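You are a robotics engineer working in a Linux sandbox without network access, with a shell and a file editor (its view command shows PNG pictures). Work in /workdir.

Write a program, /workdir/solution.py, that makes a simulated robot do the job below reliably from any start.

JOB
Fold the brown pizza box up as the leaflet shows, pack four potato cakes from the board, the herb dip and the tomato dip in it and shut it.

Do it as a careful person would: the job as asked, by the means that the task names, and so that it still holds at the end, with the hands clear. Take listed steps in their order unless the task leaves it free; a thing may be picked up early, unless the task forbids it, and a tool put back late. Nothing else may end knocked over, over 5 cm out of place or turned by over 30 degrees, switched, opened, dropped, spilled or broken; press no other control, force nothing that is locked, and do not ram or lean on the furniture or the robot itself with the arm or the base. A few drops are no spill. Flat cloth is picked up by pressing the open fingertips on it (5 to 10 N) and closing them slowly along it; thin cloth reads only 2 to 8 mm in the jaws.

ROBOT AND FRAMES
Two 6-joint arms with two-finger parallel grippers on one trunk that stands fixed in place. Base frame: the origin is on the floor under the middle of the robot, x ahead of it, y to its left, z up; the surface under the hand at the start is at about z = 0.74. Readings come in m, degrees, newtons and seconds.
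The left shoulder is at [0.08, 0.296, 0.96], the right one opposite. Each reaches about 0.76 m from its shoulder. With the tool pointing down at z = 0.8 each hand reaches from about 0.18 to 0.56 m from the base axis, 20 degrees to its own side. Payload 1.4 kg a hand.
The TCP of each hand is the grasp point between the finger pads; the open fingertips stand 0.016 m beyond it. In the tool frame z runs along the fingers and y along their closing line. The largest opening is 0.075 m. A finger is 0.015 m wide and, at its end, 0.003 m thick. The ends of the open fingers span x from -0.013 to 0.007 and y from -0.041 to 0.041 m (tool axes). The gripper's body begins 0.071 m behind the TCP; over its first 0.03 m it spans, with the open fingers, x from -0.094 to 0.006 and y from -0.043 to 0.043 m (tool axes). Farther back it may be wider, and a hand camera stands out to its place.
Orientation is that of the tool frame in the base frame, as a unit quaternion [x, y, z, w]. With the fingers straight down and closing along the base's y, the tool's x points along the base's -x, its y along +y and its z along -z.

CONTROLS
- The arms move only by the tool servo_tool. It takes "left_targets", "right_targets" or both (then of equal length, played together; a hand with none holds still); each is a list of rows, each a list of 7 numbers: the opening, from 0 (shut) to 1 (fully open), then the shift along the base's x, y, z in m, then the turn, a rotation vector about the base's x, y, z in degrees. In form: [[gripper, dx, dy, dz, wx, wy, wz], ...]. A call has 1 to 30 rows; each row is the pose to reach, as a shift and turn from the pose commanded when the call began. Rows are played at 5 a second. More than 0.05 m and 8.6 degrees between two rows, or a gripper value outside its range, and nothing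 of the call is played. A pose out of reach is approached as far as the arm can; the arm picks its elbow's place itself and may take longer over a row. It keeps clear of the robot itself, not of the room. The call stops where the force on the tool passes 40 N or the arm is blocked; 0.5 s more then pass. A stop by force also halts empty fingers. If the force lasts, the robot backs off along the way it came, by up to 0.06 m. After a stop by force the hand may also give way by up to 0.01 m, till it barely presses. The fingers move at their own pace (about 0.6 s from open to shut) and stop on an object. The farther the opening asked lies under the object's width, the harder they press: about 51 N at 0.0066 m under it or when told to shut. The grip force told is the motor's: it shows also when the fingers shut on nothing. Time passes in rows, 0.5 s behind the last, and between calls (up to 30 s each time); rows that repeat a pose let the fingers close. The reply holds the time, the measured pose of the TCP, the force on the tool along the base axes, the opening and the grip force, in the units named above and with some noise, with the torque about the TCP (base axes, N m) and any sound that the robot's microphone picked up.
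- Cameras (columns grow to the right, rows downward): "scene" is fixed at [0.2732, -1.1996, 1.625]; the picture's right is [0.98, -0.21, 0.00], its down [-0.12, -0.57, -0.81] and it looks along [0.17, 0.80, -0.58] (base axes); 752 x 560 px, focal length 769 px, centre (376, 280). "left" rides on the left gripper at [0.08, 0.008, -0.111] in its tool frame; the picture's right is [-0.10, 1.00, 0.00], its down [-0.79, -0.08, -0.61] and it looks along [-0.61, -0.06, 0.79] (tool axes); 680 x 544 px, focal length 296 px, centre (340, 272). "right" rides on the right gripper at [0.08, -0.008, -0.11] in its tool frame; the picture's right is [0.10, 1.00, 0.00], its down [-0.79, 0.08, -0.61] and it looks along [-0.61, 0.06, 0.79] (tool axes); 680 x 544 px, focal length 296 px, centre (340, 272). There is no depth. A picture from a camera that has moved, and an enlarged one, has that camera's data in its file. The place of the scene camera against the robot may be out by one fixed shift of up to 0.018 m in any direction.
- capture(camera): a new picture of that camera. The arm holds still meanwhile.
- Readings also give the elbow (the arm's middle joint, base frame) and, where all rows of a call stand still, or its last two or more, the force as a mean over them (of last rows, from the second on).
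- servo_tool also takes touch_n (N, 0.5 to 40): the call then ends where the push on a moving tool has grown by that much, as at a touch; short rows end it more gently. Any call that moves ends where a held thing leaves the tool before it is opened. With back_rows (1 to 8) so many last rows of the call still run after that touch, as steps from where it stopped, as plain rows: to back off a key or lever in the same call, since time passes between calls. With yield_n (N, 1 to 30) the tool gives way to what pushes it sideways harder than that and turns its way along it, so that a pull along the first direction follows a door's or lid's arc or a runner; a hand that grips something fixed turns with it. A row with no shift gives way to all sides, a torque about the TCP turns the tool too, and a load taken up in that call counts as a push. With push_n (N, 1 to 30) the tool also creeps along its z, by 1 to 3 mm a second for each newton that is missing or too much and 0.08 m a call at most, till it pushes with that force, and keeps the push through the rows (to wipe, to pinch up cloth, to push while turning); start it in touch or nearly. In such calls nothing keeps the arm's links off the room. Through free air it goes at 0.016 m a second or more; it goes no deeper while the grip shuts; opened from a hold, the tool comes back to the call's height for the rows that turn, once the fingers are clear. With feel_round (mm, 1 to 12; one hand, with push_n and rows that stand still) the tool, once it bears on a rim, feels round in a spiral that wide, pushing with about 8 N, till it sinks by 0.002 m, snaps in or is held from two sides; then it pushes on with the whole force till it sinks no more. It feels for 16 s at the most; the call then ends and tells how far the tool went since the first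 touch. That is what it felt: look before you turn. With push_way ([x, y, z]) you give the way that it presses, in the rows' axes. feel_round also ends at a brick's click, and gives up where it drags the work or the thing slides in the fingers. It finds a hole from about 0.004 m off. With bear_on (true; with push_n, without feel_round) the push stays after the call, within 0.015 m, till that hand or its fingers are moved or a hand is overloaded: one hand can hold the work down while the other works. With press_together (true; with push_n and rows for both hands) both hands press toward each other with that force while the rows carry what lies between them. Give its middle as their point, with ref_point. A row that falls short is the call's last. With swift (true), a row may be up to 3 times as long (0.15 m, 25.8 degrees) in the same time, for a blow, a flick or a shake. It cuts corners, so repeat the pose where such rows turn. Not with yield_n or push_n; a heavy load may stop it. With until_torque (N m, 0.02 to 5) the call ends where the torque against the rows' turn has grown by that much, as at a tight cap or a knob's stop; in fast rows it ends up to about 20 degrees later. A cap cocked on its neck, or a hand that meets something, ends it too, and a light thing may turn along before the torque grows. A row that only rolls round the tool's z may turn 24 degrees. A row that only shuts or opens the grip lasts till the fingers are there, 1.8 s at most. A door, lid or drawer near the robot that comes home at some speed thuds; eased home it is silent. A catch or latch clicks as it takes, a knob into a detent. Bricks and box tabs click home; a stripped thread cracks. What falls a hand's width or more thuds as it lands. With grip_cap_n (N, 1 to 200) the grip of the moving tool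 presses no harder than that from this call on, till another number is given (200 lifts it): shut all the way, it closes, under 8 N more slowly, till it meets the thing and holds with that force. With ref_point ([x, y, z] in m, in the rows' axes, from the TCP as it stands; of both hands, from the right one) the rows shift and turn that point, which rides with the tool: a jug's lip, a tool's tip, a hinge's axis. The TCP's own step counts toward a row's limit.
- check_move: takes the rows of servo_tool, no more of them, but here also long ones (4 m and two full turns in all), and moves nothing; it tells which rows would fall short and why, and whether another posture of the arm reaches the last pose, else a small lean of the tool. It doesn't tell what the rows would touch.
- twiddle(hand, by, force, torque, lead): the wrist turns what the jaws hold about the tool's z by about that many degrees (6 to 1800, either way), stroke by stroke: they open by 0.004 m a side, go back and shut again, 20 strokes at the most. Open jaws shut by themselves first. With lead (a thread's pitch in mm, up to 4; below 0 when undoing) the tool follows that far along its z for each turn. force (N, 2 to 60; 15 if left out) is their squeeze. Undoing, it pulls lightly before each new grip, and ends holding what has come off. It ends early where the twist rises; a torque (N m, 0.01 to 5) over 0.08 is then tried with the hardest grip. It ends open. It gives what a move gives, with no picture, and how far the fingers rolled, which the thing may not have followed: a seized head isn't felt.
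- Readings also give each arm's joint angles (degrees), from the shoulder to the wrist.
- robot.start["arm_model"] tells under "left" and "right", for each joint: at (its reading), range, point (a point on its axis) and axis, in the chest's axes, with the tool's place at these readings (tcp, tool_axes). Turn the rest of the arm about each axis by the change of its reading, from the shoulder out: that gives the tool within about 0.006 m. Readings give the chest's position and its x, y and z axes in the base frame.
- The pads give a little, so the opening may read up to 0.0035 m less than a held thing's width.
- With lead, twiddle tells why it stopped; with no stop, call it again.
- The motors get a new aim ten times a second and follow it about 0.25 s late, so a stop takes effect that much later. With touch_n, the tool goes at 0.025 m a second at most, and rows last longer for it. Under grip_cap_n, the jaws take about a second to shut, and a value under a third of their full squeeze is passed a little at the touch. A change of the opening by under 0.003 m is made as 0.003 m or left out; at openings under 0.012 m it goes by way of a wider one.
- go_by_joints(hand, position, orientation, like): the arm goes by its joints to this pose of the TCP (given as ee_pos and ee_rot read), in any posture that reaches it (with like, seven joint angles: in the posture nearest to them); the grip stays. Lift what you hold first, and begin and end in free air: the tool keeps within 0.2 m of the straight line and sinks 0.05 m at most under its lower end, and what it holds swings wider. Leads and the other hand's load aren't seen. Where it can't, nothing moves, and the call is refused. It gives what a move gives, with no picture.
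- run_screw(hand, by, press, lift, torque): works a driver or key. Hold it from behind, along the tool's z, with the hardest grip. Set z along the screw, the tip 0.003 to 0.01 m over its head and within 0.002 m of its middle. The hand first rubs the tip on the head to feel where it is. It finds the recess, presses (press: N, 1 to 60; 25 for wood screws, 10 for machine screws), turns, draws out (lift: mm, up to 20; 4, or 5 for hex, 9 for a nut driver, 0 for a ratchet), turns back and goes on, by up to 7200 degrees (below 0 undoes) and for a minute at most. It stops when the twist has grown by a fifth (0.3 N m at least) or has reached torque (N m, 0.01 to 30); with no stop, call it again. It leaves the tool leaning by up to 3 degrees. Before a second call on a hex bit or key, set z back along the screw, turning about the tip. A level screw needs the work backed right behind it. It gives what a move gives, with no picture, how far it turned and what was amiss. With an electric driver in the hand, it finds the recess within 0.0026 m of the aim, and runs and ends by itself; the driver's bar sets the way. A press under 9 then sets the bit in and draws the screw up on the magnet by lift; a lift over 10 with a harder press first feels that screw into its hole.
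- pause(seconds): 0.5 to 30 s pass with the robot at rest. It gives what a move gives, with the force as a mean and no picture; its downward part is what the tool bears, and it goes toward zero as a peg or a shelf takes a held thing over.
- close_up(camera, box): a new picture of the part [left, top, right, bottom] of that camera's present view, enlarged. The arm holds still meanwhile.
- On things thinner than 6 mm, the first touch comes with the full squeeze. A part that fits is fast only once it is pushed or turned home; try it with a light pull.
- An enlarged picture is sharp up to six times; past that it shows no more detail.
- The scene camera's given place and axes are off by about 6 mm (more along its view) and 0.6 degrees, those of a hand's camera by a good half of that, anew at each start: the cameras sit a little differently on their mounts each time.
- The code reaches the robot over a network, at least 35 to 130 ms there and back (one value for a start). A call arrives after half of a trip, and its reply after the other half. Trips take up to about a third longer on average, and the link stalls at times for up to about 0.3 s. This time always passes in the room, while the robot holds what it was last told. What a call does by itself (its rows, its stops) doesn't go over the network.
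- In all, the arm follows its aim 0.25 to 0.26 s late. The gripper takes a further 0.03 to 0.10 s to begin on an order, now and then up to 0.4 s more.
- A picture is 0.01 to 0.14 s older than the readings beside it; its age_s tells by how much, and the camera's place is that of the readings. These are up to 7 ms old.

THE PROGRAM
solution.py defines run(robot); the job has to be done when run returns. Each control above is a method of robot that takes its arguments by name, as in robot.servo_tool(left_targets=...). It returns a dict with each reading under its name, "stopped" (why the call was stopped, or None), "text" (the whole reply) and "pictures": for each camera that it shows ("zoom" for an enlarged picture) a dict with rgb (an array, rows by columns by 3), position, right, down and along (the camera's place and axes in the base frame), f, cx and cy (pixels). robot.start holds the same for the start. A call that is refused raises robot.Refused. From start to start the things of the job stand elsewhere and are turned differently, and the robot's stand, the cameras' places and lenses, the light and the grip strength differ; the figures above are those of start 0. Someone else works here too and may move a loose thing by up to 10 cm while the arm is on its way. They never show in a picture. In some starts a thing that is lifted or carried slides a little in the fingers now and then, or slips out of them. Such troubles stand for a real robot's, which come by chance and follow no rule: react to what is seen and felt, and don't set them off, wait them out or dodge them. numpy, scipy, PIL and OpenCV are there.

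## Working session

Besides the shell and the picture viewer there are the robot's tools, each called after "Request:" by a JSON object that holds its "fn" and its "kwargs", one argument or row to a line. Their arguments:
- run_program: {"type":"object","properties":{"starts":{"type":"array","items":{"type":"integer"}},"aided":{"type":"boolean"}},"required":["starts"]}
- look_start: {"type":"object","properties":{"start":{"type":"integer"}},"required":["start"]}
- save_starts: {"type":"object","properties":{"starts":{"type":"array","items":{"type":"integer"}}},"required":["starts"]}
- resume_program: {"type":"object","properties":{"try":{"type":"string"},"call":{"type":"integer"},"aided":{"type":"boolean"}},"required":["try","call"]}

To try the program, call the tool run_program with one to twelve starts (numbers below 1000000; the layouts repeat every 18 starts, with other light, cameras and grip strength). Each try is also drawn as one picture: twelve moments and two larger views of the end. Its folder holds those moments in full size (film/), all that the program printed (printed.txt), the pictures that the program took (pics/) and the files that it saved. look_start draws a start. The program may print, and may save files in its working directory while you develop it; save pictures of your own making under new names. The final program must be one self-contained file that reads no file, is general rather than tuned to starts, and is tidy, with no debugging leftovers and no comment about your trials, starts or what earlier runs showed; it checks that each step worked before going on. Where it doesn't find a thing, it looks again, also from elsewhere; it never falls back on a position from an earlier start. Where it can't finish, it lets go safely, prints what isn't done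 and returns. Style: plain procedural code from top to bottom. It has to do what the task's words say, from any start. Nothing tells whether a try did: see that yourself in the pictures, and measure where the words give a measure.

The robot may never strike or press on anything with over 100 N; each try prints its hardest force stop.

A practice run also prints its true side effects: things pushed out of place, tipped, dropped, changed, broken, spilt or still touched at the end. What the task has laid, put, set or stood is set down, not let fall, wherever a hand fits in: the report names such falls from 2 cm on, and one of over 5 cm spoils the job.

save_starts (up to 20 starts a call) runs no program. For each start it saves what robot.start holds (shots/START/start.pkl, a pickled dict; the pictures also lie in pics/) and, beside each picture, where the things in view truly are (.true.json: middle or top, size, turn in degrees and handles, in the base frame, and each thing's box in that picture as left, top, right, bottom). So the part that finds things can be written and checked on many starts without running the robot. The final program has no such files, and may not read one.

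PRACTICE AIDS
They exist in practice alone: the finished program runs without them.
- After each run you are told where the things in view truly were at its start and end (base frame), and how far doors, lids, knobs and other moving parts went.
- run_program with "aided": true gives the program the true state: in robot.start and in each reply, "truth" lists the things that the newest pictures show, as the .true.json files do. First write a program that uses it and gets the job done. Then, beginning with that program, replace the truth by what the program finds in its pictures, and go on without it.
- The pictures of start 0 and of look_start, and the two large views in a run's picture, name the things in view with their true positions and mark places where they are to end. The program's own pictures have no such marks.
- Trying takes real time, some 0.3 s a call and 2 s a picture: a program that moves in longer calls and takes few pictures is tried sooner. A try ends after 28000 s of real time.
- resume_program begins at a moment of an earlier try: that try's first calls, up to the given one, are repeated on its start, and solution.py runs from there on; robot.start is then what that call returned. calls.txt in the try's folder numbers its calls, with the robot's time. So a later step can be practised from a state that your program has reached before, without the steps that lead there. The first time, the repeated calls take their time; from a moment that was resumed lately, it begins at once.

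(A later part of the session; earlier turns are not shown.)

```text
truly, at the start (base frame, m): brown pizza box middle [0.523, -0.253, 0.741], turned 150.0 degrees; potato cake middle [0.617, 0.015, 0.758], turned -104.0 degrees; brown pizza box inside top [0.522, -0.254, 0.743], turned 150.0 degrees; potato cake middle [0.551, 0.121, 0.758], turned 106.0 degrees; potato cake middle [0.636, 0.099, 0.758], turned -34.0 degrees; potato cake middle [0.533, 0.037, 0.758], turned 36.0 degrees; herb dip middle [0.444, 0.058, 0.761], turned 76.0 degrees; tomato dip middle [0.465, 0.142, 0.761], turned 76.0 degrees; brown pizza box right side middle [0.417, -0.191, 0.741], turned to 0.0 degrees (shut 90.0, open 0.0); brown pizza box right back ear middle [0.354, -0.301, 0.741], turned to 0.0 degrees (shut 90.0, open 0.0); brown pizza box right front ear middle [0.482, -0.081, 0.741], turned to -0.0 degrees (shut 90.0, open 0.0); brown pizza box back wall middle [0.459, -0.363, 0.741], turned to -0.0 degrees (shut 90.0, open 0.0); brown pizza box right lid wing middle [0.299, -0.414, 0.741], turned to 0.0 degrees (shut 90.0, open 0.0); brown pizza box front wall middle [0.587, -0.143, 0.741], turned to -0.0 degrees (shut 90.0, open 0.0); brown pizza box wall top middle [0.602, -0.118, 0.741], turned to -0.0 degrees (shut 90.0, open 0.0); brown pizza box inner wall middle [0.616, -0.093, 0.741], turned to 0.0 degrees (shut 90.0, open 0.0)
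truly, at the end (base frame, m): brown pizza box middle [0.399, -0.283, 0.741], turned 177.0 degrees; potato cake middle [0.617, 0.015, 0.758], turned -104.0 degrees; brown pizza box inside top [0.399, -0.285, 0.743], turned 177.0 degrees; potato cake middle [0.551, 0.121, 0.758], turned 106.0 degrees; potato cake middle [0.636, 0.099, 0.758], turned -34.0 degrees; potato cake middle [0.533, 0.037, 0.758], turned 36.0 degrees; herb dip middle [0.444, 0.058, 0.761], turned 76.0 degrees; tomato dip middle [0.465, 0.142, 0.761], turned 76.0 degrees; brown pizza box right side middle [0.29, -0.278, 0.764], turned to 60.3 degrees (shut 90.0, open 0.0); brown pizza box right back ear middle [0.285, -0.405, 0.764], turned to 0.1 degrees (shut 90.0, open 0.0); brown pizza box back wall middle [0.394, -0.41, 0.741], turned to 0.1 degrees (shut 90.0, open 0.0); brown pizza box right front ear middle [0.296, -0.151, 0.764], turned to 0.1 degrees (shut 90.0, open 0.0); brown pizza box front wall middle [0.405, -0.156, 0.742], turned to 0.0 degrees (shut 90.0, open 0.0); brown pizza box wall top middle [0.406, -0.127, 0.742], turned to 4.3 degrees (shut 90.0, open 0.0); brown pizza box left side middle [0.521, -0.289, 0.742], turned to 0.3 degrees (shut 90.0, open 0.0); brown pizza box right lid wing middle [0.276, -0.531, 0.741], turned to -0.0 degrees (shut 90.0, open 0.0)
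truly, parts that move: brown pizza box right side turns from 90 (shut) to 0 (open) degrees: 0 at the start, 0 to 118.8 on the way, 60.3 at the end; brown pizza box right back ear turns from 90 (shut) to 0 (open) degrees: 0 at the start, 0 to 0.1 on the way, 0.1 at the end; brown pizza box right front ear turns from 90 (shut) to 0 (open) degrees: -0 at the start, -0 to 0.2 on the way, 0.1 at the end; brown pizza box back wall turns from 90 (shut) to 0 (open) degrees: -0 at the start, -0 to 0.2 on the way, 0.1 at the end; brown pizza box right lid wing turns from 90 (shut) to 0 (open) degrees: 0 at the start, 0 to 0 on the way, -0 at the end; brown pizza box front wall turns from 90 (shut) to 0 (open) degrees: -0 at the start, -1 to 0.3 on the way, 0 at the end; brown pizza box wall top turns from 90 (shut) to 0 (open) degrees: -0 at the start, -0 to 15.2 on the way, 4.3 at the end; brown pizza box inner wall turns from 90 (shut) to 0 (open) degrees: 0 at the start, 0 to 58.8 on the way, 26.2 at the end
food 79; Traceback (most recent call last):
  File "<frozen runpy>", line 203, in _run_module_as_main
  File "<frozen runpy>", line 88, in _run_code
  File "solution.py", line 1773, in run
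    try: _run(Spy(robot))
         ~~~~^^^^^^^^^^^^
  File "solution.py", line 1638, in run
    carry_out(STEPS[to_do[0]])
    ~~~~~~~~~^^^^^^^^^^^^^^^^^
  File "solution.py", line 1625, in carry_out
    if try_to(step):
       ~~~~~~^^^^^^
  File "solution.py", line 810, in try_to
    step(*args)
    ~~~~^^^^^^^
  File "solution.py", line 1587, in fold_sides
    raise_flap(name, y, 80.5, 74)
    ~~~~~~~~~~^^^^^^^^^^^^^^^^^^^
  File "solution.py", line 1019, in raise_flap
    smooth = try_to(turn_over, s) if name == 'far side' else try_to(fold_over, s, inside, (158 if is_side else 168) if inside > .037 else 137)
                                                             ~~~~~~^^^^^^^^^^^^^^^^^^^^^^^^^^^^^^^^^^^^^^^^^^^^^^^^^^^^^^^^^^^^^^^^^^^^^^^^^^^
  File "solution.py", line 810, in try_to
    step(*args)
    ~~~~^^^^^^^
  File "solution.py", line 969, in fold_over
    easing = [pose(*straddle(s, landed, a), drawn=drawn(goal), push=-np.interp(a, (90, goal), (8, press)) * UP, turn=6.5)
                    ~~~~~~~~^^^^^^^^^^^^^^
  File "solution.py", line 1462, in straddle
    aim = item.at
          ^^^^^^^
AttributeError: 'types.SimpleNamespace' object has no attribute 'at'

start 120: the program crashed; ended at 309 s after 224 calls; force stops 0; side effects: cake box is still touched; picture: runs/156_start120/film.png
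truly, at the start (base frame, m): brown pizza box middle [0.483, -0.223, 0.741], turned 167.0 degrees; potato cake middle [0.544, 0.109, 0.758], turned -79.0 degrees; brown pizza box inside top [0.483, -0.225, 0.743], turned 167.0 degrees; potato cake middle [0.525, 0.193, 0.758], turned -9.0 degrees; potato cake middle [0.438, 0.176, 0.758], turned 131.0 degrees; potato cake middle [0.458, 0.093, 0.758], turned 61.0 degrees; herb dip middle [0.369, 0.074, 0.761], turned 101.0 degrees; tomato dip middle [0.352, 0.158, 0.761], turned 101.0 degrees; brown pizza box right front ear middle [0.393, -0.072, 0.741], turned to -0.0 degrees (shut 90.0, open 0.0); brown pizza box right side middle [0.364, -0.196, 0.741], turned to 0.0 degrees (shut 90.0, open 0.0); board middle [0.447, 0.133, 0.744], turned 101.0 degrees; brown pizza box front wall middle [0.511, -0.099, 0.741], turned to -0.0 degrees (shut 90.0, open 0.0); brown pizza box wall top middle [0.518, -0.071, 0.741], turned to -0.0 degrees (shut 90.0, open 0.0); brown pizza box right back ear middle [0.336, -0.32, 0.741], turned to 0.0 degrees (shut 90.0, open 0.0); brown pizza box inner wall middle [0.524, -0.043, 0.741], turned to 0.0 degrees (shut 90.0, open 0.0); brown pizza box back wall middle [0.455, -0.347, 0.741], turned to -0.0 degrees (shut 90.0, open 0.0)
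truly, at the end (base frame, m): brown pizza box middle [0.424, -0.268, 0.741], turned 180.0 degrees; potato cake middle [0.544, 0.109, 0.758], turned -79.0 degrees; brown pizza box inside top [0.424, -0.27, 0.743], turned 180.0 degrees; potato cake middle [0.525, 0.193, 0.758], turned -9.0 degrees; potato cake middle [0.438, 0.176, 0.758], turned 131.0 degrees; potato cake middle [0.458, 0.093, 0.758], turned 61.0 degrees; herb dip middle [0.369, 0.074, 0.761], turned 101.0 degrees; tomato dip middle [0.352, 0.158, 0.761], turned 101.0 degrees; brown pizza box right side middle [0.316, -0.268, 0.764], turned to 63.3 degrees (shut 90.0, open 0.0); brown pizza box right back ear middle [0.316, -0.395, 0.764], turned to 0.1 degrees (shut 90.0, open 0.0); brown pizza box back wall middle [0.424, -0.395, 0.741], turned to 0.1 degrees (shut 90.0, open 0.0); brown pizza box right front ear middle [0.316, -0.14, 0.764], turned to 0.0 degrees (shut 90.0, open 0.0); brown pizza box front wall middle [0.424, -0.141, 0.742], turned to 0.1 degrees (shut 90.0, open 0.0); brown pizza box left side middle [0.546, -0.268, 0.742], turned to 0.3 degrees (shut 90.0, open 0.0); brown pizza box right lid wing middle [0.312, -0.521, 0.742], turned to 0.1 degrees (shut 90.0, open 0.0); brown pizza box wall top middle [0.424, -0.112, 0.742], turned to 4.5 degrees (shut 90.0, open 0.0)
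truly, parts that move: brown pizza box right front ear turns from 90 (shut) to 0 (open) degrees: -0 at the start, -0 to 0.2 on the way, 0 at the end; brown pizza box right side turns from 90 (shut) to 0 (open) degrees: 0 at the start, 0 to 125.4 on the way, 63.3 at the end; brown pizza box front wall turns from 90 (shut) to 0 (open) degrees: -0 at the start, -1 to 0.4 on the way, 0.1 at the end; brown pizza box wall top turns from 90 (shut) to 0 (open) degrees: -0 at the start, -0 to 16.9 on the way, 4.5 at the end; brown pizza box right back ear turns from 90 (shut) to 0 (open) degrees: 0 at the start, 0 to 0.1 on the way, 0.1 at the end; brown pizza box inner wall turns from 90 (shut) to 0 (open) degrees: 0 at the start, 0 to 49.5 on the way, 19.9 at the end; brown pizza box back wall turns from 90 (shut) to 0 (open) degrees: -0 at the start, -0 to 0.2 on the way, 0.1 at the end; brown pizza box right lid wing turns from 90 (shut) to 0 (open) degrees: 0 at the start, 0 to 0.1 on the way, 0.1 at the end
food 79; Traceback (most recent call last):
  File "<frozen runpy>", line 203, in _run_module_as_main
  File "<frozen runpy>", line 88, in _run_code
  File "solution.py", line 1773, in run
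    try: _run(Spy(robot))
         ~~~~^^^^^^^^^^^^
  File "solution.py", line 1638, in run
    carry_out(STEPS[to_do[0]])
    ~~~~~~~~~^^^^^^^^^^^^^^^^^
  File "solution.py", line 1625, in carry_out
    if try_to(step):
       ~~~~~~^^^^^^
  File "solution.py", line 810, in try_to
    step(*args)
    ~~~~^^^^^^^
  File "solution.py", line 1587, in fold_sides
    raise_flap(name, y, 80.5, 74)
    ~~~~~~~~~~^^^^^^^^^^^^^^^^^^^
  File "solution.py", line 1019, in raise_flap
    smooth = try_to(turn_over, s) if name == 'far side' else try_to(fold_over, s, inside, (158 if is_side else 168) if inside > .037 else 137)
                                                             ~~~~~~^^^^^^^^^^^^^^^^^^^^^^^^^^^^^^^^^^^^^^^^^^^^^^^^^^^^^^^^^^^^^^^^^^^^^^^^^^^
  File "solution.py", line 810, in try_to
    step(*args)
    ~~~~^^^^^^^
  File "solution.py", line 969, in fold_over
    easing = [pose(*straddle(s, landed, a), drawn=drawn(goal), push=-np.interp(a, (90, goal), (8, press)) * UP, turn=6.5)
                    ~~~~~~~~^^^^^^^^^^^^^^
  File "solution.py", line 1462, in straddle
    aim = item.at
          ^^^^^^^
AttributeError: 'types.SimpleNamespace' object has no attribute 'at'

start 121: the program crashed; ended at 406 s after 277 calls; force stops 0; side effects: cake box is still touched; picture: runs/156_start121/film.png
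truly, at the start (base frame, m): brown pizza box middle [0.512, -0.174, 0.741], turned 177.0 degrees; potato cake middle [0.431, 0.198, 0.758], turned 97.0 degrees; brown pizza box inside top [0.512, -0.176, 0.743], turned 177.0 degrees; potato cake middle [0.517, 0.208, 0.758], turned -123.0 degrees; potato cake middle [0.531, 0.123, 0.758], turned -53.0 degrees; potato cake middle [0.444, 0.113, 0.758], turned 167.0 degrees; herb dip middle [0.607, 0.221, 0.761], turned -83.0 degrees; tomato dip middle [0.618, 0.136, 0.761], turned -83.0 degrees; brown pizza box right side middle [0.39, -0.167, 0.741], turned to 0.0 degrees (shut 90.0, open 0.0); brown pizza box right front ear middle [0.398, -0.04, 0.741], turned to -0.0 degrees (shut 90.0, open 0.0); brown pizza box right back ear middle [0.383, -0.293, 0.741], turned to 0.0 degrees (shut 90.0, open 0.0); brown pizza box front wall middle [0.52, -0.047, 0.741], turned to -0.0 degrees (shut 90.0, open 0.0); brown pizza box wall top middle [0.521, -0.018, 0.741], turned to -0.0 degrees (shut 90.0, open 0.0); brown pizza box inner wall middle [0.523, 0.01, 0.741], turned to 0.0 degrees (shut 90.0, open 0.0); brown pizza box back wall middle [0.504, -0.301, 0.741], turned to -0.0 degrees (shut 90.0, open 0.0); brown pizza box right lid wing middle [0.385, -0.42, 0.741], turned to 0.0 degrees (shut 90.0, open 0.0)
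truly, at the end (base frame, m): brown pizza box middle [0.412, -0.267, 0.741], turned -177.0 degrees; potato cake middle [0.431, 0.198, 0.758], turned 97.0 degrees; brown pizza box inside top [0.412, -0.269, 0.743], turned -177.0 degrees; potato cake middle [0.517, 0.208, 0.758], turned -123.0 degrees; potato cake middle [0.531, 0.123, 0.758], turned -53.0 degrees; potato cake middle [0.444, 0.113, 0.758], turned 167.0 degrees; herb dip middle [0.607, 0.221, 0.761], turned -83.0 degrees; tomato dip middle [0.618, 0.136, 0.761], turned -83.0 degrees; brown pizza box right side middle [0.305, -0.273, 0.765], turned to 65.6 degrees (shut 90.0, open 0.0); brown pizza box right back ear middle [0.313, -0.4, 0.765], turned to 0.1 degrees (shut 90.0, open 0.0); brown pizza box back wall middle [0.419, -0.394, 0.741], turned to 0.1 degrees (shut 90.0, open 0.0); brown pizza box right front ear middle [0.298, -0.146, 0.765], turned to 0.0 degrees (shut 90.0, open 0.0); brown pizza box front wall middle [0.405, -0.14, 0.742], turned to 0.0 degrees (shut 90.0, open 0.0); brown pizza box left side middle [0.534, -0.26, 0.742], turned to 0.2 degrees (shut 90.0, open 0.0); brown pizza box right lid wing middle [0.314, -0.526, 0.742], turned to 0.1 degrees (shut 90.0, open 0.0); brown pizza box wall top middle [0.403, -0.111, 0.742], turned to 2.7 degrees (shut 90.0, open 0.0)
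truly, parts that move: brown pizza box right side turns from 90 (shut) to 0 (open) degrees: 0 at the start, 0 to 128.5 on the way, 65.6 at the end; brown pizza box right front ear turns from 90 (shut) to 0 (open) degrees: -0 at the start, -0 to 0.1 on the way, 0 at the end; brown pizza box right back ear turns from 90 (shut) to 0 (open) degrees: 0 at the start, 0 to 0.1 on the way, 0.1 at the end; brown pizza box front wall turns from 90 (shut) to 0 (open) degrees: -0 at the start, -0.9 to 0.7 on the way, 0 at the end; brown pizza box wall top turns from 90 (shut) to 0 (open) degrees: -0 at the start, -0 to 13.2 on the way, 2.7 at the end; brown pizza box inner wall turns from 90 (shut) to 0 (open) degrees: 0 at the start, -1.4 to 54.1 on the way, 23 at the end; brown pizza box back wall turns from 90 (shut) to 0 (open) degrees: -0 at the start, -0 to 0.1 on the way, 0.1 at the end; brown pizza box right lid wing turns from 90 (shut) to 0 (open) degrees: 0 at the start, 0 to 0.1 on the way, 0.1 at the end
food 79; Traceback (most recent call last):
  File "<frozen runpy>", line 203, in _run_module_as_main
  File "<frozen runpy>", line 88, in _run_code
  File "solution.py", line 1773, in run
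    try: _run(Spy(robot))
         ~~~~^^^^^^^^^^^^
  File "solution.py", line 1638, in run
    carry_out(STEPS[to_do[0]])
    ~~~~~~~~~^^^^^^^^^^^^^^^^^
  File "solution.py", line 1625, in carry_out
    if try_to(step):
       ~~~~~~^^^^^^
  File "solution.py", line 810, in try_to
    step(*args)
    ~~~~^^^^^^^
  File "solution.py", line 1587, in fold_sides
    raise_flap(name, y, 80.5, 74)
    ~~~~~~~~~~^^^^^^^^^^^^^^^^^^^
  File "solution.py", line 1019, in raise_flap
    smooth = try_to(turn_over, s) if name == 'far side' else try_to(fold_over, s, inside, (158 if is_side else 168) if inside > .037 else 137)
                                                             ~~~~~~^^^^^^^^^^^^^^^^^^^^^^^^^^^^^^^^^^^^^^^^^^^^^^^^^^^^^^^^^^^^^^^^^^^^^^^^^^^
  File "solution.py", line 810, in try_to
    step(*args)
    ~~~~^^^^^^^
  File "solution.py", line 969, in fold_over
    easing = [pose(*straddle(s, landed, a), drawn=drawn(goal), push=-np.interp(a, (90, goal), (8, press)) * UP, turn=6.5)
                    ~~~~~~~~^^^^^^^^^^^^^^
  File "solution.py", line 1462, in straddle
    aim = item.at
          ^^^^^^^
AttributeError: 'types.SimpleNamespace' object has no attribute 'at'

start 122: the program crashed; ended at 322 s after 219 calls; force stops 0; side effects: cake box is still touched; picture: runs/156_start122/film.png
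truly, at the start (base frame, m): brown pizza box middle [0.469, -0.302, 0.741], turned 172.0 degrees; potato cake middle [0.533, 0.118, 0.758], turned 144.0 degrees; brown pizza box inside top [0.469, -0.303, 0.743], turned 172.0 degrees; potato cake middle [0.448, 0.109, 0.758], turned -146.0 degrees; potato cake middle [0.528, 0.205, 0.758], turned 4.0 degrees; potato cake middle [0.442, 0.197, 0.758], turned 74.0 degrees; herb dip middle [0.541, 0.028, 0.761], turned -176.0 degrees; tomato dip middle [0.455, 0.021, 0.761], turned -176.0 degrees; brown pizza box right front ear middle [0.365, -0.159, 0.741], turned to -0.0 degrees (shut 90.0, open 0.0); brown pizza box right side middle [0.348, -0.285, 0.741], turned to 0.0 degrees (shut 90.0, open 0.0); brown pizza box wall top middle [0.49, -0.147, 0.741], turned to -0.0 degrees (shut 90.0, open 0.0); brown pizza box front wall middle [0.486, -0.175, 0.741], turned to -0.0 degrees (shut 90.0, open 0.0); brown pizza box inner wall middle [0.494, -0.119, 0.741], turned to 0.0 degrees (shut 90.0, open 0.0); brown pizza box right back ear middle [0.332, -0.411, 0.741], turned to 0.0 degrees (shut 90.0, open 0.0); board middle [0.492, 0.112, 0.744], turned -176.0 degrees; brown pizza box left front ear middle [0.607, -0.191, 0.741], turned to -0.0 degrees (shut 90.0, open 0.0)
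truly, at the end (base frame, m): brown pizza box middle [0.423, -0.289, 0.741], turned -178.0 degrees; potato cake middle [0.533, 0.118, 0.758], turned 144.0 degrees; brown pizza box inside top [0.423, -0.29, 0.743], turned -178.0 degrees; potato cake middle [0.448, 0.109, 0.758], turned -146.0 degrees; potato cake middle [0.528, 0.205, 0.758], turned 4.0 degrees; potato cake middle [0.442, 0.197, 0.758], turned 74.0 degrees; herb dip middle [0.541, 0.028, 0.761], turned -176.0 degrees; tomato dip middle [0.455, 0.021, 0.761], turned -176.0 degrees; brown pizza box right side middle [0.315, -0.293, 0.764], turned to 62.0 degrees (shut 90.0, open 0.0); brown pizza box right back ear middle [0.32, -0.42, 0.764], turned to 0.1 degrees (shut 90.0, open 0.0); brown pizza box back wall middle [0.428, -0.416, 0.741], turned to 0.1 degrees (shut 90.0, open 0.0); brown pizza box right front ear middle [0.31, -0.166, 0.764], turned to -0.2 degrees (shut 90.0, open 0.0); brown pizza box front wall middle [0.418, -0.161, 0.742], turned to 0.1 degrees (shut 90.0, open 0.0); brown pizza box right lid wing middle [0.321, -0.546, 0.742], turned to 0.0 degrees (shut 90.0, open 0.0); brown pizza box wall top middle [0.417, -0.133, 0.742], turned to 4.4 degrees (shut 90.0, open 0.0); brown pizza box left side middle [0.545, -0.284, 0.742], turned to 0.2 degrees (shut 90.0, open 0.0)
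truly, parts that move: brown pizza box right front ear turns from 90 (shut) to 0 (open) degrees: -0 at the start, -0.2 to 0.1 on the way, -0.2 at the end; brown pizza box right side turns from 90 (shut) to 0 (open) degrees: 0 at the start, 0 to 122.1 on the way, 62 at the end; brown pizza box wall top turns from 90 (shut) to 0 (open) degrees: -0 at the start, -0 to 16.4 on the way, 4.4 at the end; brown pizza box front wall turns from 90 (shut) to 0 (open) degrees: -0 at the start, -0.9 to 0.3 on the way, 0.1 at the end; brown pizza box inner wall turns from 90 (shut) to 0 (open) degrees: 0 at the start, -1.2 to 52.1 on the way, 21.4 at the end; brown pizza box right back ear turns from 90 (shut) to 0 (open) degrees: 0 at the start, 0 to 0.1 on the way, 0.1 at the end; brown pizza box left front ear turns from 90 (shut) to 0 (open) degrees: -0 at the start, -0 to 0.2 on the way, 0.2 at the end; brown pizza box right lid wing turns from 90 (shut) to 0 (open) degrees: 0 at the start, 0 to 0 on the way, 0 at the end
food 79; Traceback (most recent call last):
  File "<frozen runpy>", line 203, in _run_module_as_main
  File "<frozen runpy>", line 88, in _run_code
  File "solution.py", line 1773, in run
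    try: _run(Spy(robot))
         ~~~~^^^^^^^^^^^^
  File "solution.py", line 1638, in run
    carry_out(STEPS[to_do[0]])
    ~~~~~~~~~^^^^^^^^^^^^^^^^^
  File "solution.py", line 1625, in carry_out
    if try_to(step):
       ~~~~~~^^^^^^
  File "solution.py", line 810, in try_to
    step(*args)
    ~~~~^^^^^^^
  File "solution.py", line 1587, in fold_sides
    raise_flap(name, y, 80.5, 74)
    ~~~~~~~~~~^^^^^^^^^^^^^^^^^^^
  File "solution.py", line 1019, in raise_flap
    smooth = try_to(turn_over, s) if name == 'far side' else try_to(fold_over, s, inside, (158 if is_side else 168) if inside > .037 else 137)
                                                             ~~~~~~^^^^^^^^^^^^^^^^^^^^^^^^^^^^^^^^^^^^^^^^^^^^^^^^^^^^^^^^^^^^^^^^^^^^^^^^^^^
  File "solution.py", line 810, in try_to
    step(*args)
    ~~~~^^^^^^^
  File "solution.py", line 969, in fold_over
    easing = [pose(*straddle(s, landed, a), drawn=drawn(goal), push=-np.interp(a, (90, goal), (8, press)) * UP, turn=6.5)
                    ~~~~~~~~^^^^^^^^^^^^^^
  File "solution.py", line 1462, in straddle
    aim = item.at
          ^^^^^^^
AttributeError: 'types.SimpleNamespace' object has no attribute 'at'

start 123: the program crashed; ended at 371 s after 249 calls; force stops 0; side effects: cake box is still touched; picture: runs/156_start123/film.png
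truly, at the start (base frame, m): brown pizza box middle [0.441, -0.233, 0.741], turned 154.0 degrees; potato cake middle [0.496, 0.167, 0.758], turned -61.0 degrees; brown pizza box inside top [0.441, -0.234, 0.743], turned 154.0 degrees; potato cake middle [0.453, 0.241, 0.758], turned 9.0 degrees; potato cake middle [0.419, 0.125, 0.758], turned 79.0 degrees; potato cake middle [0.375, 0.199, 0.758], turned 149.0 degrees; herb dip middle [0.34, 0.081, 0.761], turned 119.0 degrees; tomato dip middle [0.298, 0.156, 0.761], turned 119.0 degrees; brown pizza box right side middle [0.332, -0.178, 0.741], turned to 0.0 degrees (shut 90.0, open 0.0); brown pizza box right front ear middle [0.389, -0.064, 0.741], turned to -0.0 degrees (shut 90.0, open 0.0); brown pizza box front wall middle [0.498, -0.119, 0.741], turned to -0.0 degrees (shut 90.0, open 0.0); brown pizza box right back ear middle [0.276, -0.292, 0.741], turned to 0.0 degrees (shut 90.0, open 0.0); board middle [0.396, 0.161, 0.744], turned 119.0 degrees; brown pizza box wall top middle [0.511, -0.093, 0.741], turned to -0.0 degrees (shut 90.0, open 0.0); brown pizza box inner wall middle [0.524, -0.067, 0.741], turned to 0.0 degrees (shut 90.0, open 0.0); brown pizza box back wall middle [0.385, -0.347, 0.741], turned to -0.0 degrees (shut 90.0, open 0.0)
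truly, at the end (base frame, m): brown pizza box middle [0.409, -0.286, 0.741], turned 179.0 degrees; potato cake middle [0.496, 0.167, 0.758], turned -61.0 degrees; brown pizza box inside top [0.409, -0.287, 0.743], turned 179.0 degrees; potato cake middle [0.453, 0.241, 0.758], turned 9.0 degrees; potato cake middle [0.419, 0.125, 0.758], turned 79.0 degrees; potato cake middle [0.375, 0.199, 0.758], turned 149.0 degrees; herb dip middle [0.34, 0.081, 0.761], turned 119.0 degrees; tomato dip middle [0.298, 0.156, 0.761], turned 119.0 degrees; brown pizza box right side middle [0.302, -0.285, 0.765], turned to 65.6 degrees (shut 90.0, open 0.0); brown pizza box right back ear middle [0.301, -0.411, 0.765], turned to 0.1 degrees (shut 90.0, open 0.0); brown pizza box back wall middle [0.408, -0.413, 0.741], turned to 0.1 degrees (shut 90.0, open 0.0); brown pizza box right front ear middle [0.303, -0.157, 0.765], turned to -0.2 degrees (shut 90.0, open 0.0); brown pizza box front wall middle [0.41, -0.158, 0.742], turned to 0.1 degrees (shut 90.0, open 0.0); brown pizza box left side middle [0.531, -0.287, 0.742], turned to 0.2 degrees (shut 90.0, open 0.0); brown pizza box wall top middle [0.411, -0.13, 0.742], turned to 5.4 degrees (shut 90.0, open 0.0); brown pizza box right lid wing middle [0.294, -0.537, 0.742], turned to 0.1 degrees (shut 90.0, open 0.0)
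truly, parts that move: brown pizza box right side turns from 90 (shut) to 0 (open) degrees: 0 at the start, 0 to 127.8 on the way, 65.6 at the end; brown pizza box right front ear turns from 90 (shut) to 0 (open) degrees: -0 at the start, -0.2 to 0.3 on the way, -0.2 at the end; brown pizza box front wall turns from 90 (shut) to 0 (open) degrees: -0 at the start, -1.4 to 0.3 on the way, 0.1 at the end; brown pizza box right back ear turns from 90 (shut) to 0 (open) degrees: 0 at the start, 0 to 0.1 on the way, 0.1 at the end; brown pizza box wall top turns from 90 (shut) to 0 (open) degrees: -0 at the start, -0 to 16.5 on the way, 5.4 at the end; brown pizza box inner wall turns from 90 (shut) to 0 (open) degrees: 0 at the start, 0 to 43.9 on the way, 16.7 at the end; brown pizza box back wall turns from 90 (shut) to 0 (open) degrees: -0 at the start, -0 to 0.2 on the way, 0.1 at the end; brown pizza box lid flap turns from 90 (shut) to 0 (open) degrees: 0 at the start, 0 to 0 on the way, 0 at the end
food 79; Traceback (most recent call last):
  File "<frozen runpy>", line 203, in _run_module_as_main
  File "<frozen runpy>", line 88, in _run_code
  File "solution.py", line 1773, in run
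    try: _run(Spy(robot))
         ~~~~^^^^^^^^^^^^
  File "solution.py", line 1638, in run
    carry_out(STEPS[to_do[0]])
    ~~~~~~~~~^^^^^^^^^^^^^^^^^
  File "solution.py", line 1625, in carry_out
    if try_to(step):
       ~~~~~~^^^^^^
  File "solution.py", line 810, in try_to
    step(*args)
    ~~~~^^^^^^^
  File "solution.py", line 1587, in fold_sides
    raise_flap(name, y, 80.5, 74)
    ~~~~~~~~~~^^^^^^^^^^^^^^^^^^^
  File "solution.py", line 1019, in raise_flap
    smooth = try_to(turn_over, s) if name == 'far side' else try_to(fold_over, s, inside, (158 if is_side else 168) if inside > .037 else 137)
                                                             ~~~~~~^^^^^^^^^^^^^^^^^^^^^^^^^^^^^^^^^^^^^^^^^^^^^^^^^^^^^^^^^^^^^^^^^^^^^^^^^^^
  File "solution.py", line 810, in try_to
    step(*args)
    ~~~~^^^^^^^
  File "solution.py", line 969, in fold_over
    easing = [pose(*straddle(s, landed, a), drawn=drawn(goal), push=-np.interp(a, (90, goal), (8, press)) * UP, turn=6.5)
                    ~~~~~~~~^^^^^^^^^^^^^^
  File "solution.py", line 1462, in straddle
    aim = item.at
          ^^^^^^^
AttributeError: 'types.SimpleNamespace' object has no attribute 'at'

start 125: the program crashed; ended at 370 s after 247 calls; force stops 0; side effects: cake box is still touched; picture: runs/156_start125/film.png
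truly, at the start (base frame, m): brown pizza box middle [0.532, -0.142, 0.741], turned 169.0 degrees; potato cake middle [0.39, 0.214, 0.758], turned 107.0 degrees; brown pizza box inside top [0.531, -0.144, 0.743], turned 169.0 degrees; potato cake middle [0.417, 0.133, 0.758], turned 177.0 degrees; potato cake middle [0.502, 0.157, 0.758], turned -43.0 degrees; potato cake middle [0.474, 0.239, 0.758], turned -113.0 degrees; herb dip middle [0.561, 0.266, 0.761], turned -73.0 degrees; tomato dip middle [0.586, 0.183, 0.761], turned -73.0 degrees; brown pizza box right side middle [0.412, -0.119, 0.741], turned to 0.0 degrees (shut 90.0, open 0.0); brown pizza box right front ear middle [0.436, 0.006, 0.741], turned to -0.0 degrees (shut 90.0, open 0.0); brown pizza box right back ear middle [0.388, -0.244, 0.741], turned to 0.0 degrees (shut 90.0, open 0.0); brown pizza box front wall middle [0.556, -0.017, 0.741], turned to -0.0 degrees (shut 90.0, open 0.0); brown pizza box wall top middle [0.561, 0.011, 0.741], turned to -0.0 degrees (shut 90.0, open 0.0); brown pizza box back wall middle [0.508, -0.267, 0.741], turned to -0.0 degrees (shut 90.0, open 0.0); brown pizza box right lid wing middle [0.374, -0.369, 0.741], turned to 0.0 degrees (shut 90.0, open 0.0); brown pizza box inner wall middle [0.567, 0.039, 0.741], turned to 0.0 degrees (shut 90.0, open 0.0)
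truly, at the end (base frame, m): brown pizza box middle [0.416, -0.28, 0.741], turned -179.0 degrees; potato cake middle [0.39, 0.214, 0.758], turned 107.0 degrees; brown pizza box inside top [0.416, -0.281, 0.743], turned -179.0 degrees; potato cake middle [0.417, 0.133, 0.758], turned 177.0 degrees; potato cake middle [0.502, 0.157, 0.758], turned -43.0 degrees; potato cake middle [0.474, 0.239, 0.758], turned -113.0 degrees; herb dip middle [0.561, 0.266, 0.761], turned -73.0 degrees; tomato dip middle [0.586, 0.183, 0.761], turned -73.0 degrees; brown pizza box right side middle [0.308, -0.282, 0.765], turned to 63.9 degrees (shut 90.0, open 0.0); brown pizza box right back ear middle [0.311, -0.408, 0.764], turned to 0.1 degrees (shut 90.0, open 0.0); brown pizza box back wall middle [0.418, -0.407, 0.741], turned to 0.1 degrees (shut 90.0, open 0.0); brown pizza box right front ear middle [0.306, -0.154, 0.764], turned to 0.1 degrees (shut 90.0, open 0.0); brown pizza box front wall middle [0.414, -0.152, 0.742], turned to 0.0 degrees (shut 90.0, open 0.0); brown pizza box left side middle [0.538, -0.278, 0.742], turned to 0.2 degrees (shut 90.0, open 0.0); brown pizza box wall top middle [0.413, -0.124, 0.742], turned to 2.9 degrees (shut 90.0, open 0.0); brown pizza box right lid wing middle [0.308, -0.534, 0.742], turned to 0.0 degrees (shut 90.0, open 0.0)
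truly, parts that move: brown pizza box right side turns from 90 (shut) to 0 (open) degrees: 0 at the start, 0 to 128.3 on the way, 63.9 at the end; brown pizza box right front ear turns from 90 (shut) to 0 (open) degrees: -0 at the start, -0 to 0.2 on the way, 0.1 at the end; brown pizza box right back ear turns from 90 (shut) to 0 (open) degrees: 0 at the start, 0 to 0.2 on the way, 0.1 at the end; brown pizza box front wall turns from 90 (shut) to 0 (open) degrees: -0 at the start, -1.2 to 0.3 on the way, 0 at the end; brown pizza box wall top turns from 90 (shut) to 0 (open) degrees: -0 at the start, -0 to 13.2 on the way, 2.9 at the end; brown pizza box back wall turns from 90 (shut) to 0 (open) degrees: -0 at the start, -0 to 0.1 on the way, 0.1 at the end; brown pizza box right lid wing turns from 90 (shut) to 0 (open) degrees: 0 at the start, 0 to 0 on the way, 0 at the end; brown pizza box inner wall turns from 90 (shut) to 0 (open) degrees: 0 at the start, -1.5 to 55.7 on the way, 24.4 at the end
food 79; Traceback (most recent call last):
  File "<frozen runpy>", line 203, in _run_module_as_main
  File "<frozen runpy>", line 88, in _run_code
  File "solution.py", line 1773, in run
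    try: _run(Spy(robot))
         ~~~~^^^^^^^^^^^^
  File "solution.py", line 1638, in run
    carry_out(STEPS[to_do[0]])
    ~~~~~~~~~^^^^^^^^^^^^^^^^^
  File "solution.py", line 1625, in carry_out
    if try_to(step):
       ~~~~~~^^^^^^
  File "solution.py", line 810, in try_to
    step(*args)
    ~~~~^^^^^^^
  File "solution.py", line 1587, in fold_sides
    raise_flap(name, y, 80.5, 74)
    ~~~~~~~~~~^^^^^^^^^^^^^^^^^^^
  File "solution.py", line 1019, in raise_flap
    smooth = try_to(turn_over, s) if name == 'far side' else try_to(fold_over, s, inside, (158 if is_side else 168) if inside > .037 else 137)
                                                             ~~~~~~^^^^^^^^^^^^^^^^^^^^^^^^^^^^^^^^^^^^^^^^^^^^^^^^^^^^^^^^^^^^^^^^^^^^^^^^^^^
  File "solution.py", line 810, in try_to
    step(*args)
    ~~~~^^^^^^^
  File "solution.py", line 969, in fold_over
    easing = [pose(*straddle(s, landed, a), drawn=drawn(goal), push=-np.interp(a, (90, goal), (8, press)) * UP, turn=6.5)
                    ~~~~~~~~^^^^^^^^^^^^^^
  File "solution.py", line 1462, in straddle
    aim = item.at
          ^^^^^^^
AttributeError: 'types.SimpleNamespace' object has no attribute 'at'

start 126: the program crashed; ended at 405 s after 268 calls; force stops 0; side effects: cake box is still touched; picture: runs/156_start126/film.png
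truly, at the start (base frame, m): brown pizza box middle [0.413, -0.176, 0.741], turned -142.0 degrees; potato cake middle [0.521, 0.132, 0.758], turned -109.0 degrees; brown pizza box inside top [0.414, -0.177, 0.743], turned -142.0 degrees; potato cake middle [0.547, 0.214, 0.758], turned -39.0 degrees; potato cake middle [0.464, 0.244, 0.758], turned 101.0 degrees; potato cake middle [0.439, 0.162, 0.758], turned 31.0 degrees; herb dip middle [0.353, 0.19, 0.761], turned 71.0 degrees; tomato dip middle [0.381, 0.271, 0.761], turned 71.0 degrees; brown pizza box inner wall middle [0.299, -0.031, 0.741], turned to 0.0 degrees (shut 90.0, open 0.0); brown pizza box wall top middle [0.317, -0.053, 0.741], turned to -0.0 degrees (shut 90.0, open 0.0); brown pizza box front wall middle [0.335, -0.076, 0.741], turned to -0.0 degrees (shut 90.0, open 0.0); brown pizza box right front ear middle [0.239, -0.151, 0.741], turned to -0.0 degrees (shut 90.0, open 0.0); board middle [0.45, 0.202, 0.744], turned 71.0 degrees; brown pizza box left front ear middle [0.43, 0.0, 0.741], turned to -0.0 degrees (shut 90.0, open 0.0); brown pizza box right side middle [0.317, -0.251, 0.741], turned to 0.0 degrees (shut 90.0, open 0.0); brown pizza box left side middle [0.509, -0.1, 0.741], turned to 0.0 degrees (shut 90.0, open 0.0)
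truly, at the end (base frame, m): brown pizza box middle [0.416, -0.287, 0.741], turned -176.0 degrees; potato cake middle [0.521, 0.132, 0.758], turned -109.0 degrees; brown pizza box inside top [0.416, -0.288, 0.743], turned -176.0 degrees; potato cake middle [0.547, 0.214, 0.758], turned -39.0 degrees; potato cake middle [0.464, 0.244, 0.758], turned 101.0 degrees; potato cake middle [0.439, 0.162, 0.758], turned 31.0 degrees; herb dip middle [0.353, 0.19, 0.761], turned 71.0 degrees; tomato dip middle [0.381, 0.271, 0.761], turned 71.0 degrees; brown pizza box right side middle [0.309, -0.295, 0.765], turned to 67.0 degrees (shut 90.0, open 0.0); brown pizza box right back ear middle [0.319, -0.421, 0.765], turned to 0.2 degrees (shut 90.0, open 0.0); brown pizza box back wall middle [0.425, -0.414, 0.741], turned to 0.1 degrees (shut 90.0, open 0.0); brown pizza box right front ear middle [0.3, -0.167, 0.765], turned to -0.1 degrees (shut 90.0, open 0.0); brown pizza box front wall middle [0.406, -0.16, 0.742], turned to 0.1 degrees (shut 90.0, open 0.0); brown pizza box left side middle [0.537, -0.278, 0.742], turned to 0.1 degrees (shut 90.0, open 0.0); brown pizza box wall top middle [0.404, -0.131, 0.742], turned to 3.5 degrees (shut 90.0, open 0.0); brown pizza box right lid wing middle [0.322, -0.547, 0.742], turned to 0.0 degrees (shut 90.0, open 0.0)
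truly, parts that move: brown pizza box inner wall turns from 90 (shut) to 0 (open) degrees: 0 at the start, -1.1 to 54.3 on the way, 22.7 at the end; brown pizza box wall top turns from 90 (shut) to 0 (open) degrees: -0 at the start, -0 to 17.4 on the way, 3.5 at the end; brown pizza box front wall turns from 90 (shut) to 0 (open) degrees: -0 at the start, -0.8 to 0.5 on the way, 0.1 at the end; brown pizza box right front ear turns from 90 (shut) to 0 (open) degrees: -0 at the start, -0.1 to 0.1 on the way, -0.1 at the end; brown pizza box left front ear turns from 90 (shut) to 0 (open) degrees: -0 at the start, -0 to 0.1 on the way, 0.1 at the end; brown pizza box right side turns from 90 (shut) to 0 (open) degrees: 0 at the start, 0 to 126.8 on the way, 67 at the end; brown pizza box left side turns from 90 (shut) to 0 (open) degrees: 0 at the start, 0 to 0.1 on the way, 0.1 at the end; brown pizza box right back ear turns from 90 (shut) to 0 (open) degrees: 0 at the start, 0 to 0.2 on the way, 0.2 at the end
food 80; Traceback (most recent call last):
  File "<frozen runpy>", line 203, in _run_module_as_main
  File "<frozen runpy>", line 88, in _run_code
  File "solution.py", line 1773, in run
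    try: _run(Spy(robot))
         ~~~~^^^^^^^^^^^^
  File "solution.py", line 1638, in run
    carry_out(STEPS[to_do[0]])
    ~~~~~~~~~^^^^^^^^^^^^^^^^^
  File "solution.py", line 1625, in carry_out
    if try_to(step):
       ~~~~~~^^^^^^
  File "solution.py", line 810, in try_to
    step(*args)
    ~~~~^^^^^^^
  File "solution.py", line 1587, in fold_sides
    raise_flap(name, y, 80.5, 74)
    ~~~~~~~~~~^^^^^^^^^^^^^^^^^^^
  File "solution.py", line 1019, in raise_flap
    smooth = try_to(turn_over, s) if name == 'far side' else try_to(fold_over, s, inside, (158 if is_side else 168) if inside > .037 else 137)
                                                             ~~~~~~^^^^^^^^^^^^^^^^^^^^^^^^^^^^^^^^^^^^^^^^^^^^^^^^^^^^^^^^^^^^^^^^^^^^^^^^^^^
  File "solution.py", line 810, in try_to
    step(*args)
    ~~~~^^^^^^^
  File "solution.py", line 969, in fold_over
    easing = [pose(*straddle(s, landed, a), drawn=drawn(goal), push=-np.interp(a, (90, goal), (8, press)) * UP, turn=6.5)
                    ~~~~~~~~^^^^^^^^^^^^^^
  File "solution.py", line 1462, in straddle
    aim = item.at
          ^^^^^^^
AttributeError: 'types.SimpleNamespace' object has no attribute 'at'

start 127: the program crashed; ended at 375 s after 261 calls; force stops 0; side effects: cake box is still touched; picture: runs/156_start127/film.png
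truly, at the start (base frame, m): brown pizza box middle [0.497, -0.201, 0.741], turned -149.0 degrees; potato cake middle [0.464, 0.222, 0.758], turned 80.0 degrees; brown pizza box inside top [0.498, -0.203, 0.743], turned -149.0 degrees; potato cake middle [0.45, 0.137, 0.758], turned 150.0 degrees; potato cake middle [0.537, 0.12, 0.758], turned -70.0 degrees; potato cake middle [0.549, 0.205, 0.758], turned -140.0 degrees; herb dip middle [0.639, 0.19, 0.761], turned -100.0 degrees; tomato dip middle [0.623, 0.105, 0.761], turned -100.0 degrees; brown pizza box right front ear middle [0.327, -0.155, 0.741], turned to -0.0 degrees (shut 90.0, open 0.0); brown pizza box inner wall middle [0.401, -0.043, 0.741], turned to 0.0 degrees (shut 90.0, open 0.0); brown pizza box wall top middle [0.416, -0.068, 0.741], turned to -0.0 degrees (shut 90.0, open 0.0); brown pizza box front wall middle [0.431, -0.092, 0.741], turned to -0.0 degrees (shut 90.0, open 0.0); brown pizza box right side middle [0.393, -0.264, 0.741], turned to 0.0 degrees (shut 90.0, open 0.0); brown pizza box left front ear middle [0.535, -0.029, 0.741], turned to -0.0 degrees (shut 90.0, open 0.0); brown pizza box left side middle [0.601, -0.138, 0.741], turned to 0.0 degrees (shut 90.0, open 0.0); brown pizza box right back ear middle [0.458, -0.373, 0.741], turned to 0.0 degrees (shut 90.0, open 0.0)
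truly, at the end (base frame, m): brown pizza box middle [0.409, -0.282, 0.741], turned -177.0 degrees; potato cake middle [0.464, 0.222, 0.758], turned 80.0 degrees; brown pizza box inside top [0.409, -0.284, 0.743], turned -177.0 degrees; potato cake middle [0.45, 0.137, 0.758], turned 150.0 degrees; potato cake middle [0.537, 0.12, 0.758], turned -70.0 degrees; potato cake middle [0.549, 0.205, 0.758], turned -140.0 degrees; herb dip middle [0.639, 0.19, 0.761], turned -100.0 degrees; tomato dip middle [0.623, 0.105, 0.761], turned -100.0 degrees; brown pizza box right side middle [0.301, -0.287, 0.765], turned to 63.9 degrees (shut 90.0, open 0.0); brown pizza box right back ear middle [0.307, -0.414, 0.764], turned to 0.1 degrees (shut 90.0, open 0.0); brown pizza box back wall middle [0.415, -0.41, 0.741], turned to 0.1 degrees (shut 90.0, open 0.0); brown pizza box front wall middle [0.403, -0.155, 0.742], turned to 0.0 degrees (shut 90.0, open 0.0); brown pizza box left side middle [0.531, -0.277, 0.742], turned to 0.2 degrees (shut 90.0, open 0.0); brown pizza box wall top middle [0.402, -0.127, 0.742], turned to 6.0 degrees (shut 90.0, open 0.0); brown pizza box right lid wing middle [0.309, -0.54, 0.742], turned to 0.1 degrees (shut 90.0, open 0.0); brown pizza box left back ear middle [0.537, -0.403, 0.742], turned to 0.2 degrees (shut 90.0, open 0.0)
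truly, parts that move: brown pizza box right front ear turns from 90 (shut) to 0 (open) degrees: -0 at the start, -0.1 to 0.2 on the way, -0.1 at the end; brown pizza box inner wall turns from 90 (shut) to 0 (open) degrees: 0 at the start, -1.4 to 54.7 on the way, 22.8 at the end; brown pizza box wall top turns from 90 (shut) to 0 (open) degrees: -0 at the start, -0 to 20.4 on the way, 6 at the end; brown pizza box front wall turns from 90 (shut) to 0 (open) degrees: -0 at the start, -1 to 0.3 on the way, 0 at the end; brown pizza box right side turns from 90 (shut) to 0 (open) degrees: 0 at the start, 0 to 125.6 on the way, 63.9 at the end; brown pizza box left front ear turns from 90 (shut) to 0 (open) degrees: -0 at the start, -0 to 0.1 on the way, 0.1 at the end; brown pizza box left side turns from 90 (shut) to 0 (open) degrees: 0 at the start, 0 to 0.2 on the way, 0.2 at the end; brown pizza box right back ear turns from 90 (shut) to 0 (open) degrees: 0 at the start, 0 to 0.1 on the way, 0.1 at the end
food 79; Traceback (most recent call last):
  File "<frozen runpy>", line 203, in _run_module_as_main
  File "<frozen runpy>", line 88, in _run_code
  File "solution.py", line 1773, in run
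    try: _run(Spy(robot))
         ~~~~^^^^^^^^^^^^
  File "solution.py", line 1638, in run
    carry_out(STEPS[to_do[0]])
    ~~~~~~~~~^^^^^^^^^^^^^^^^^
  File "solution.py", line 1625, in carry_out
    if try_to(step):
       ~~~~~~^^^^^^
  File "solution.py", line 810, in try_to
    step(*args)
    ~~~~^^^^^^^
  File "solution.py", line 1587, in fold_sides
    raise_flap(name, y, 80.5, 74)
    ~~~~~~~~~~^^^^^^^^^^^^^^^^^^^
  File "solution.py", line 1019, in raise_flap
    smooth = try_to(turn_over, s) if name == 'far side' else try_to(fold_over, s, inside, (158 if is_side else 168) if inside > .037 else 137)
                                                             ~~~~~~^^^^^^^^^^^^^^^^^^^^^^^^^^^^^^^^^^^^^^^^^^^^^^^^^^^^^^^^^^^^^^^^^^^^^^^^^^^
  File "solution.py", line 810, in try_to
    step(*args)
    ~~~~^^^^^^^
  File "solution.py", line 969, in fold_over
    easing = [pose(*straddle(s, landed, a), drawn=drawn(goal), push=-np.interp(a, (90, goal), (8, press)) * UP, turn=6.5)
                    ~~~~~~~~^^^^^^^^^^^^^^
  File "solution.py", line 1462, in straddle
    aim = item.at
          ^^^^^^^
AttributeError: 'types.SimpleNamespace' object has no attribute 'at'

start 128: the program crashed; ended at 389 s after 250 calls; force stops 0; side effects: cake box is still touched; picture: runs/156_start128/film.png
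truly, at the start (base frame, m): brown pizza box middle [0.472, -0.199, 0.741], turned 180.0 degrees; potato cake middle [0.529, 0.287, 0.758], turned 1.0 degrees; brown pizza box inside top [0.472, -0.2, 0.743], turned 180.0 degrees; potato cake middle [0.529, 0.2, 0.758], turned 141.0 degrees; potato cake middle [0.443, 0.283, 0.758], turned 71.0 degrees; potato cake middle [0.443, 0.195, 0.758], turned -149.0 degrees; herb dip middle [0.531, 0.109, 0.761], turned -179.0 degrees; tomato dip middle [0.445, 0.107, 0.761], turned -179.0 degrees; brown pizza box right front ear middle [0.351, -0.07, 0.741], turned to -0.0 degrees (shut 90.0, open 0.0); brown pizza box right side middle [0.35, -0.198, 0.741], turned to 0.0 degrees (shut 90.0, open 0.0); brown pizza box front wall middle [0.473, -0.071, 0.741], turned to -0.0 degrees (shut 90.0, open 0.0); brown pizza box wall top middle [0.474, -0.043, 0.741], turned to -0.0 degrees (shut 90.0, open 0.0); brown pizza box inner wall middle [0.474, -0.014, 0.741], turned to 0.0 degrees (shut 90.0, open 0.0); brown pizza box right back ear middle [0.349, -0.325, 0.741], turned to 0.0 degrees (shut 90.0, open 0.0); brown pizza box left front ear middle [0.595, -0.072, 0.741], turned to -0.0 degrees (shut 90.0, open 0.0); brown pizza box back wall middle [0.471, -0.326, 0.741], turned to -0.0 degrees (shut 90.0, open 0.0)
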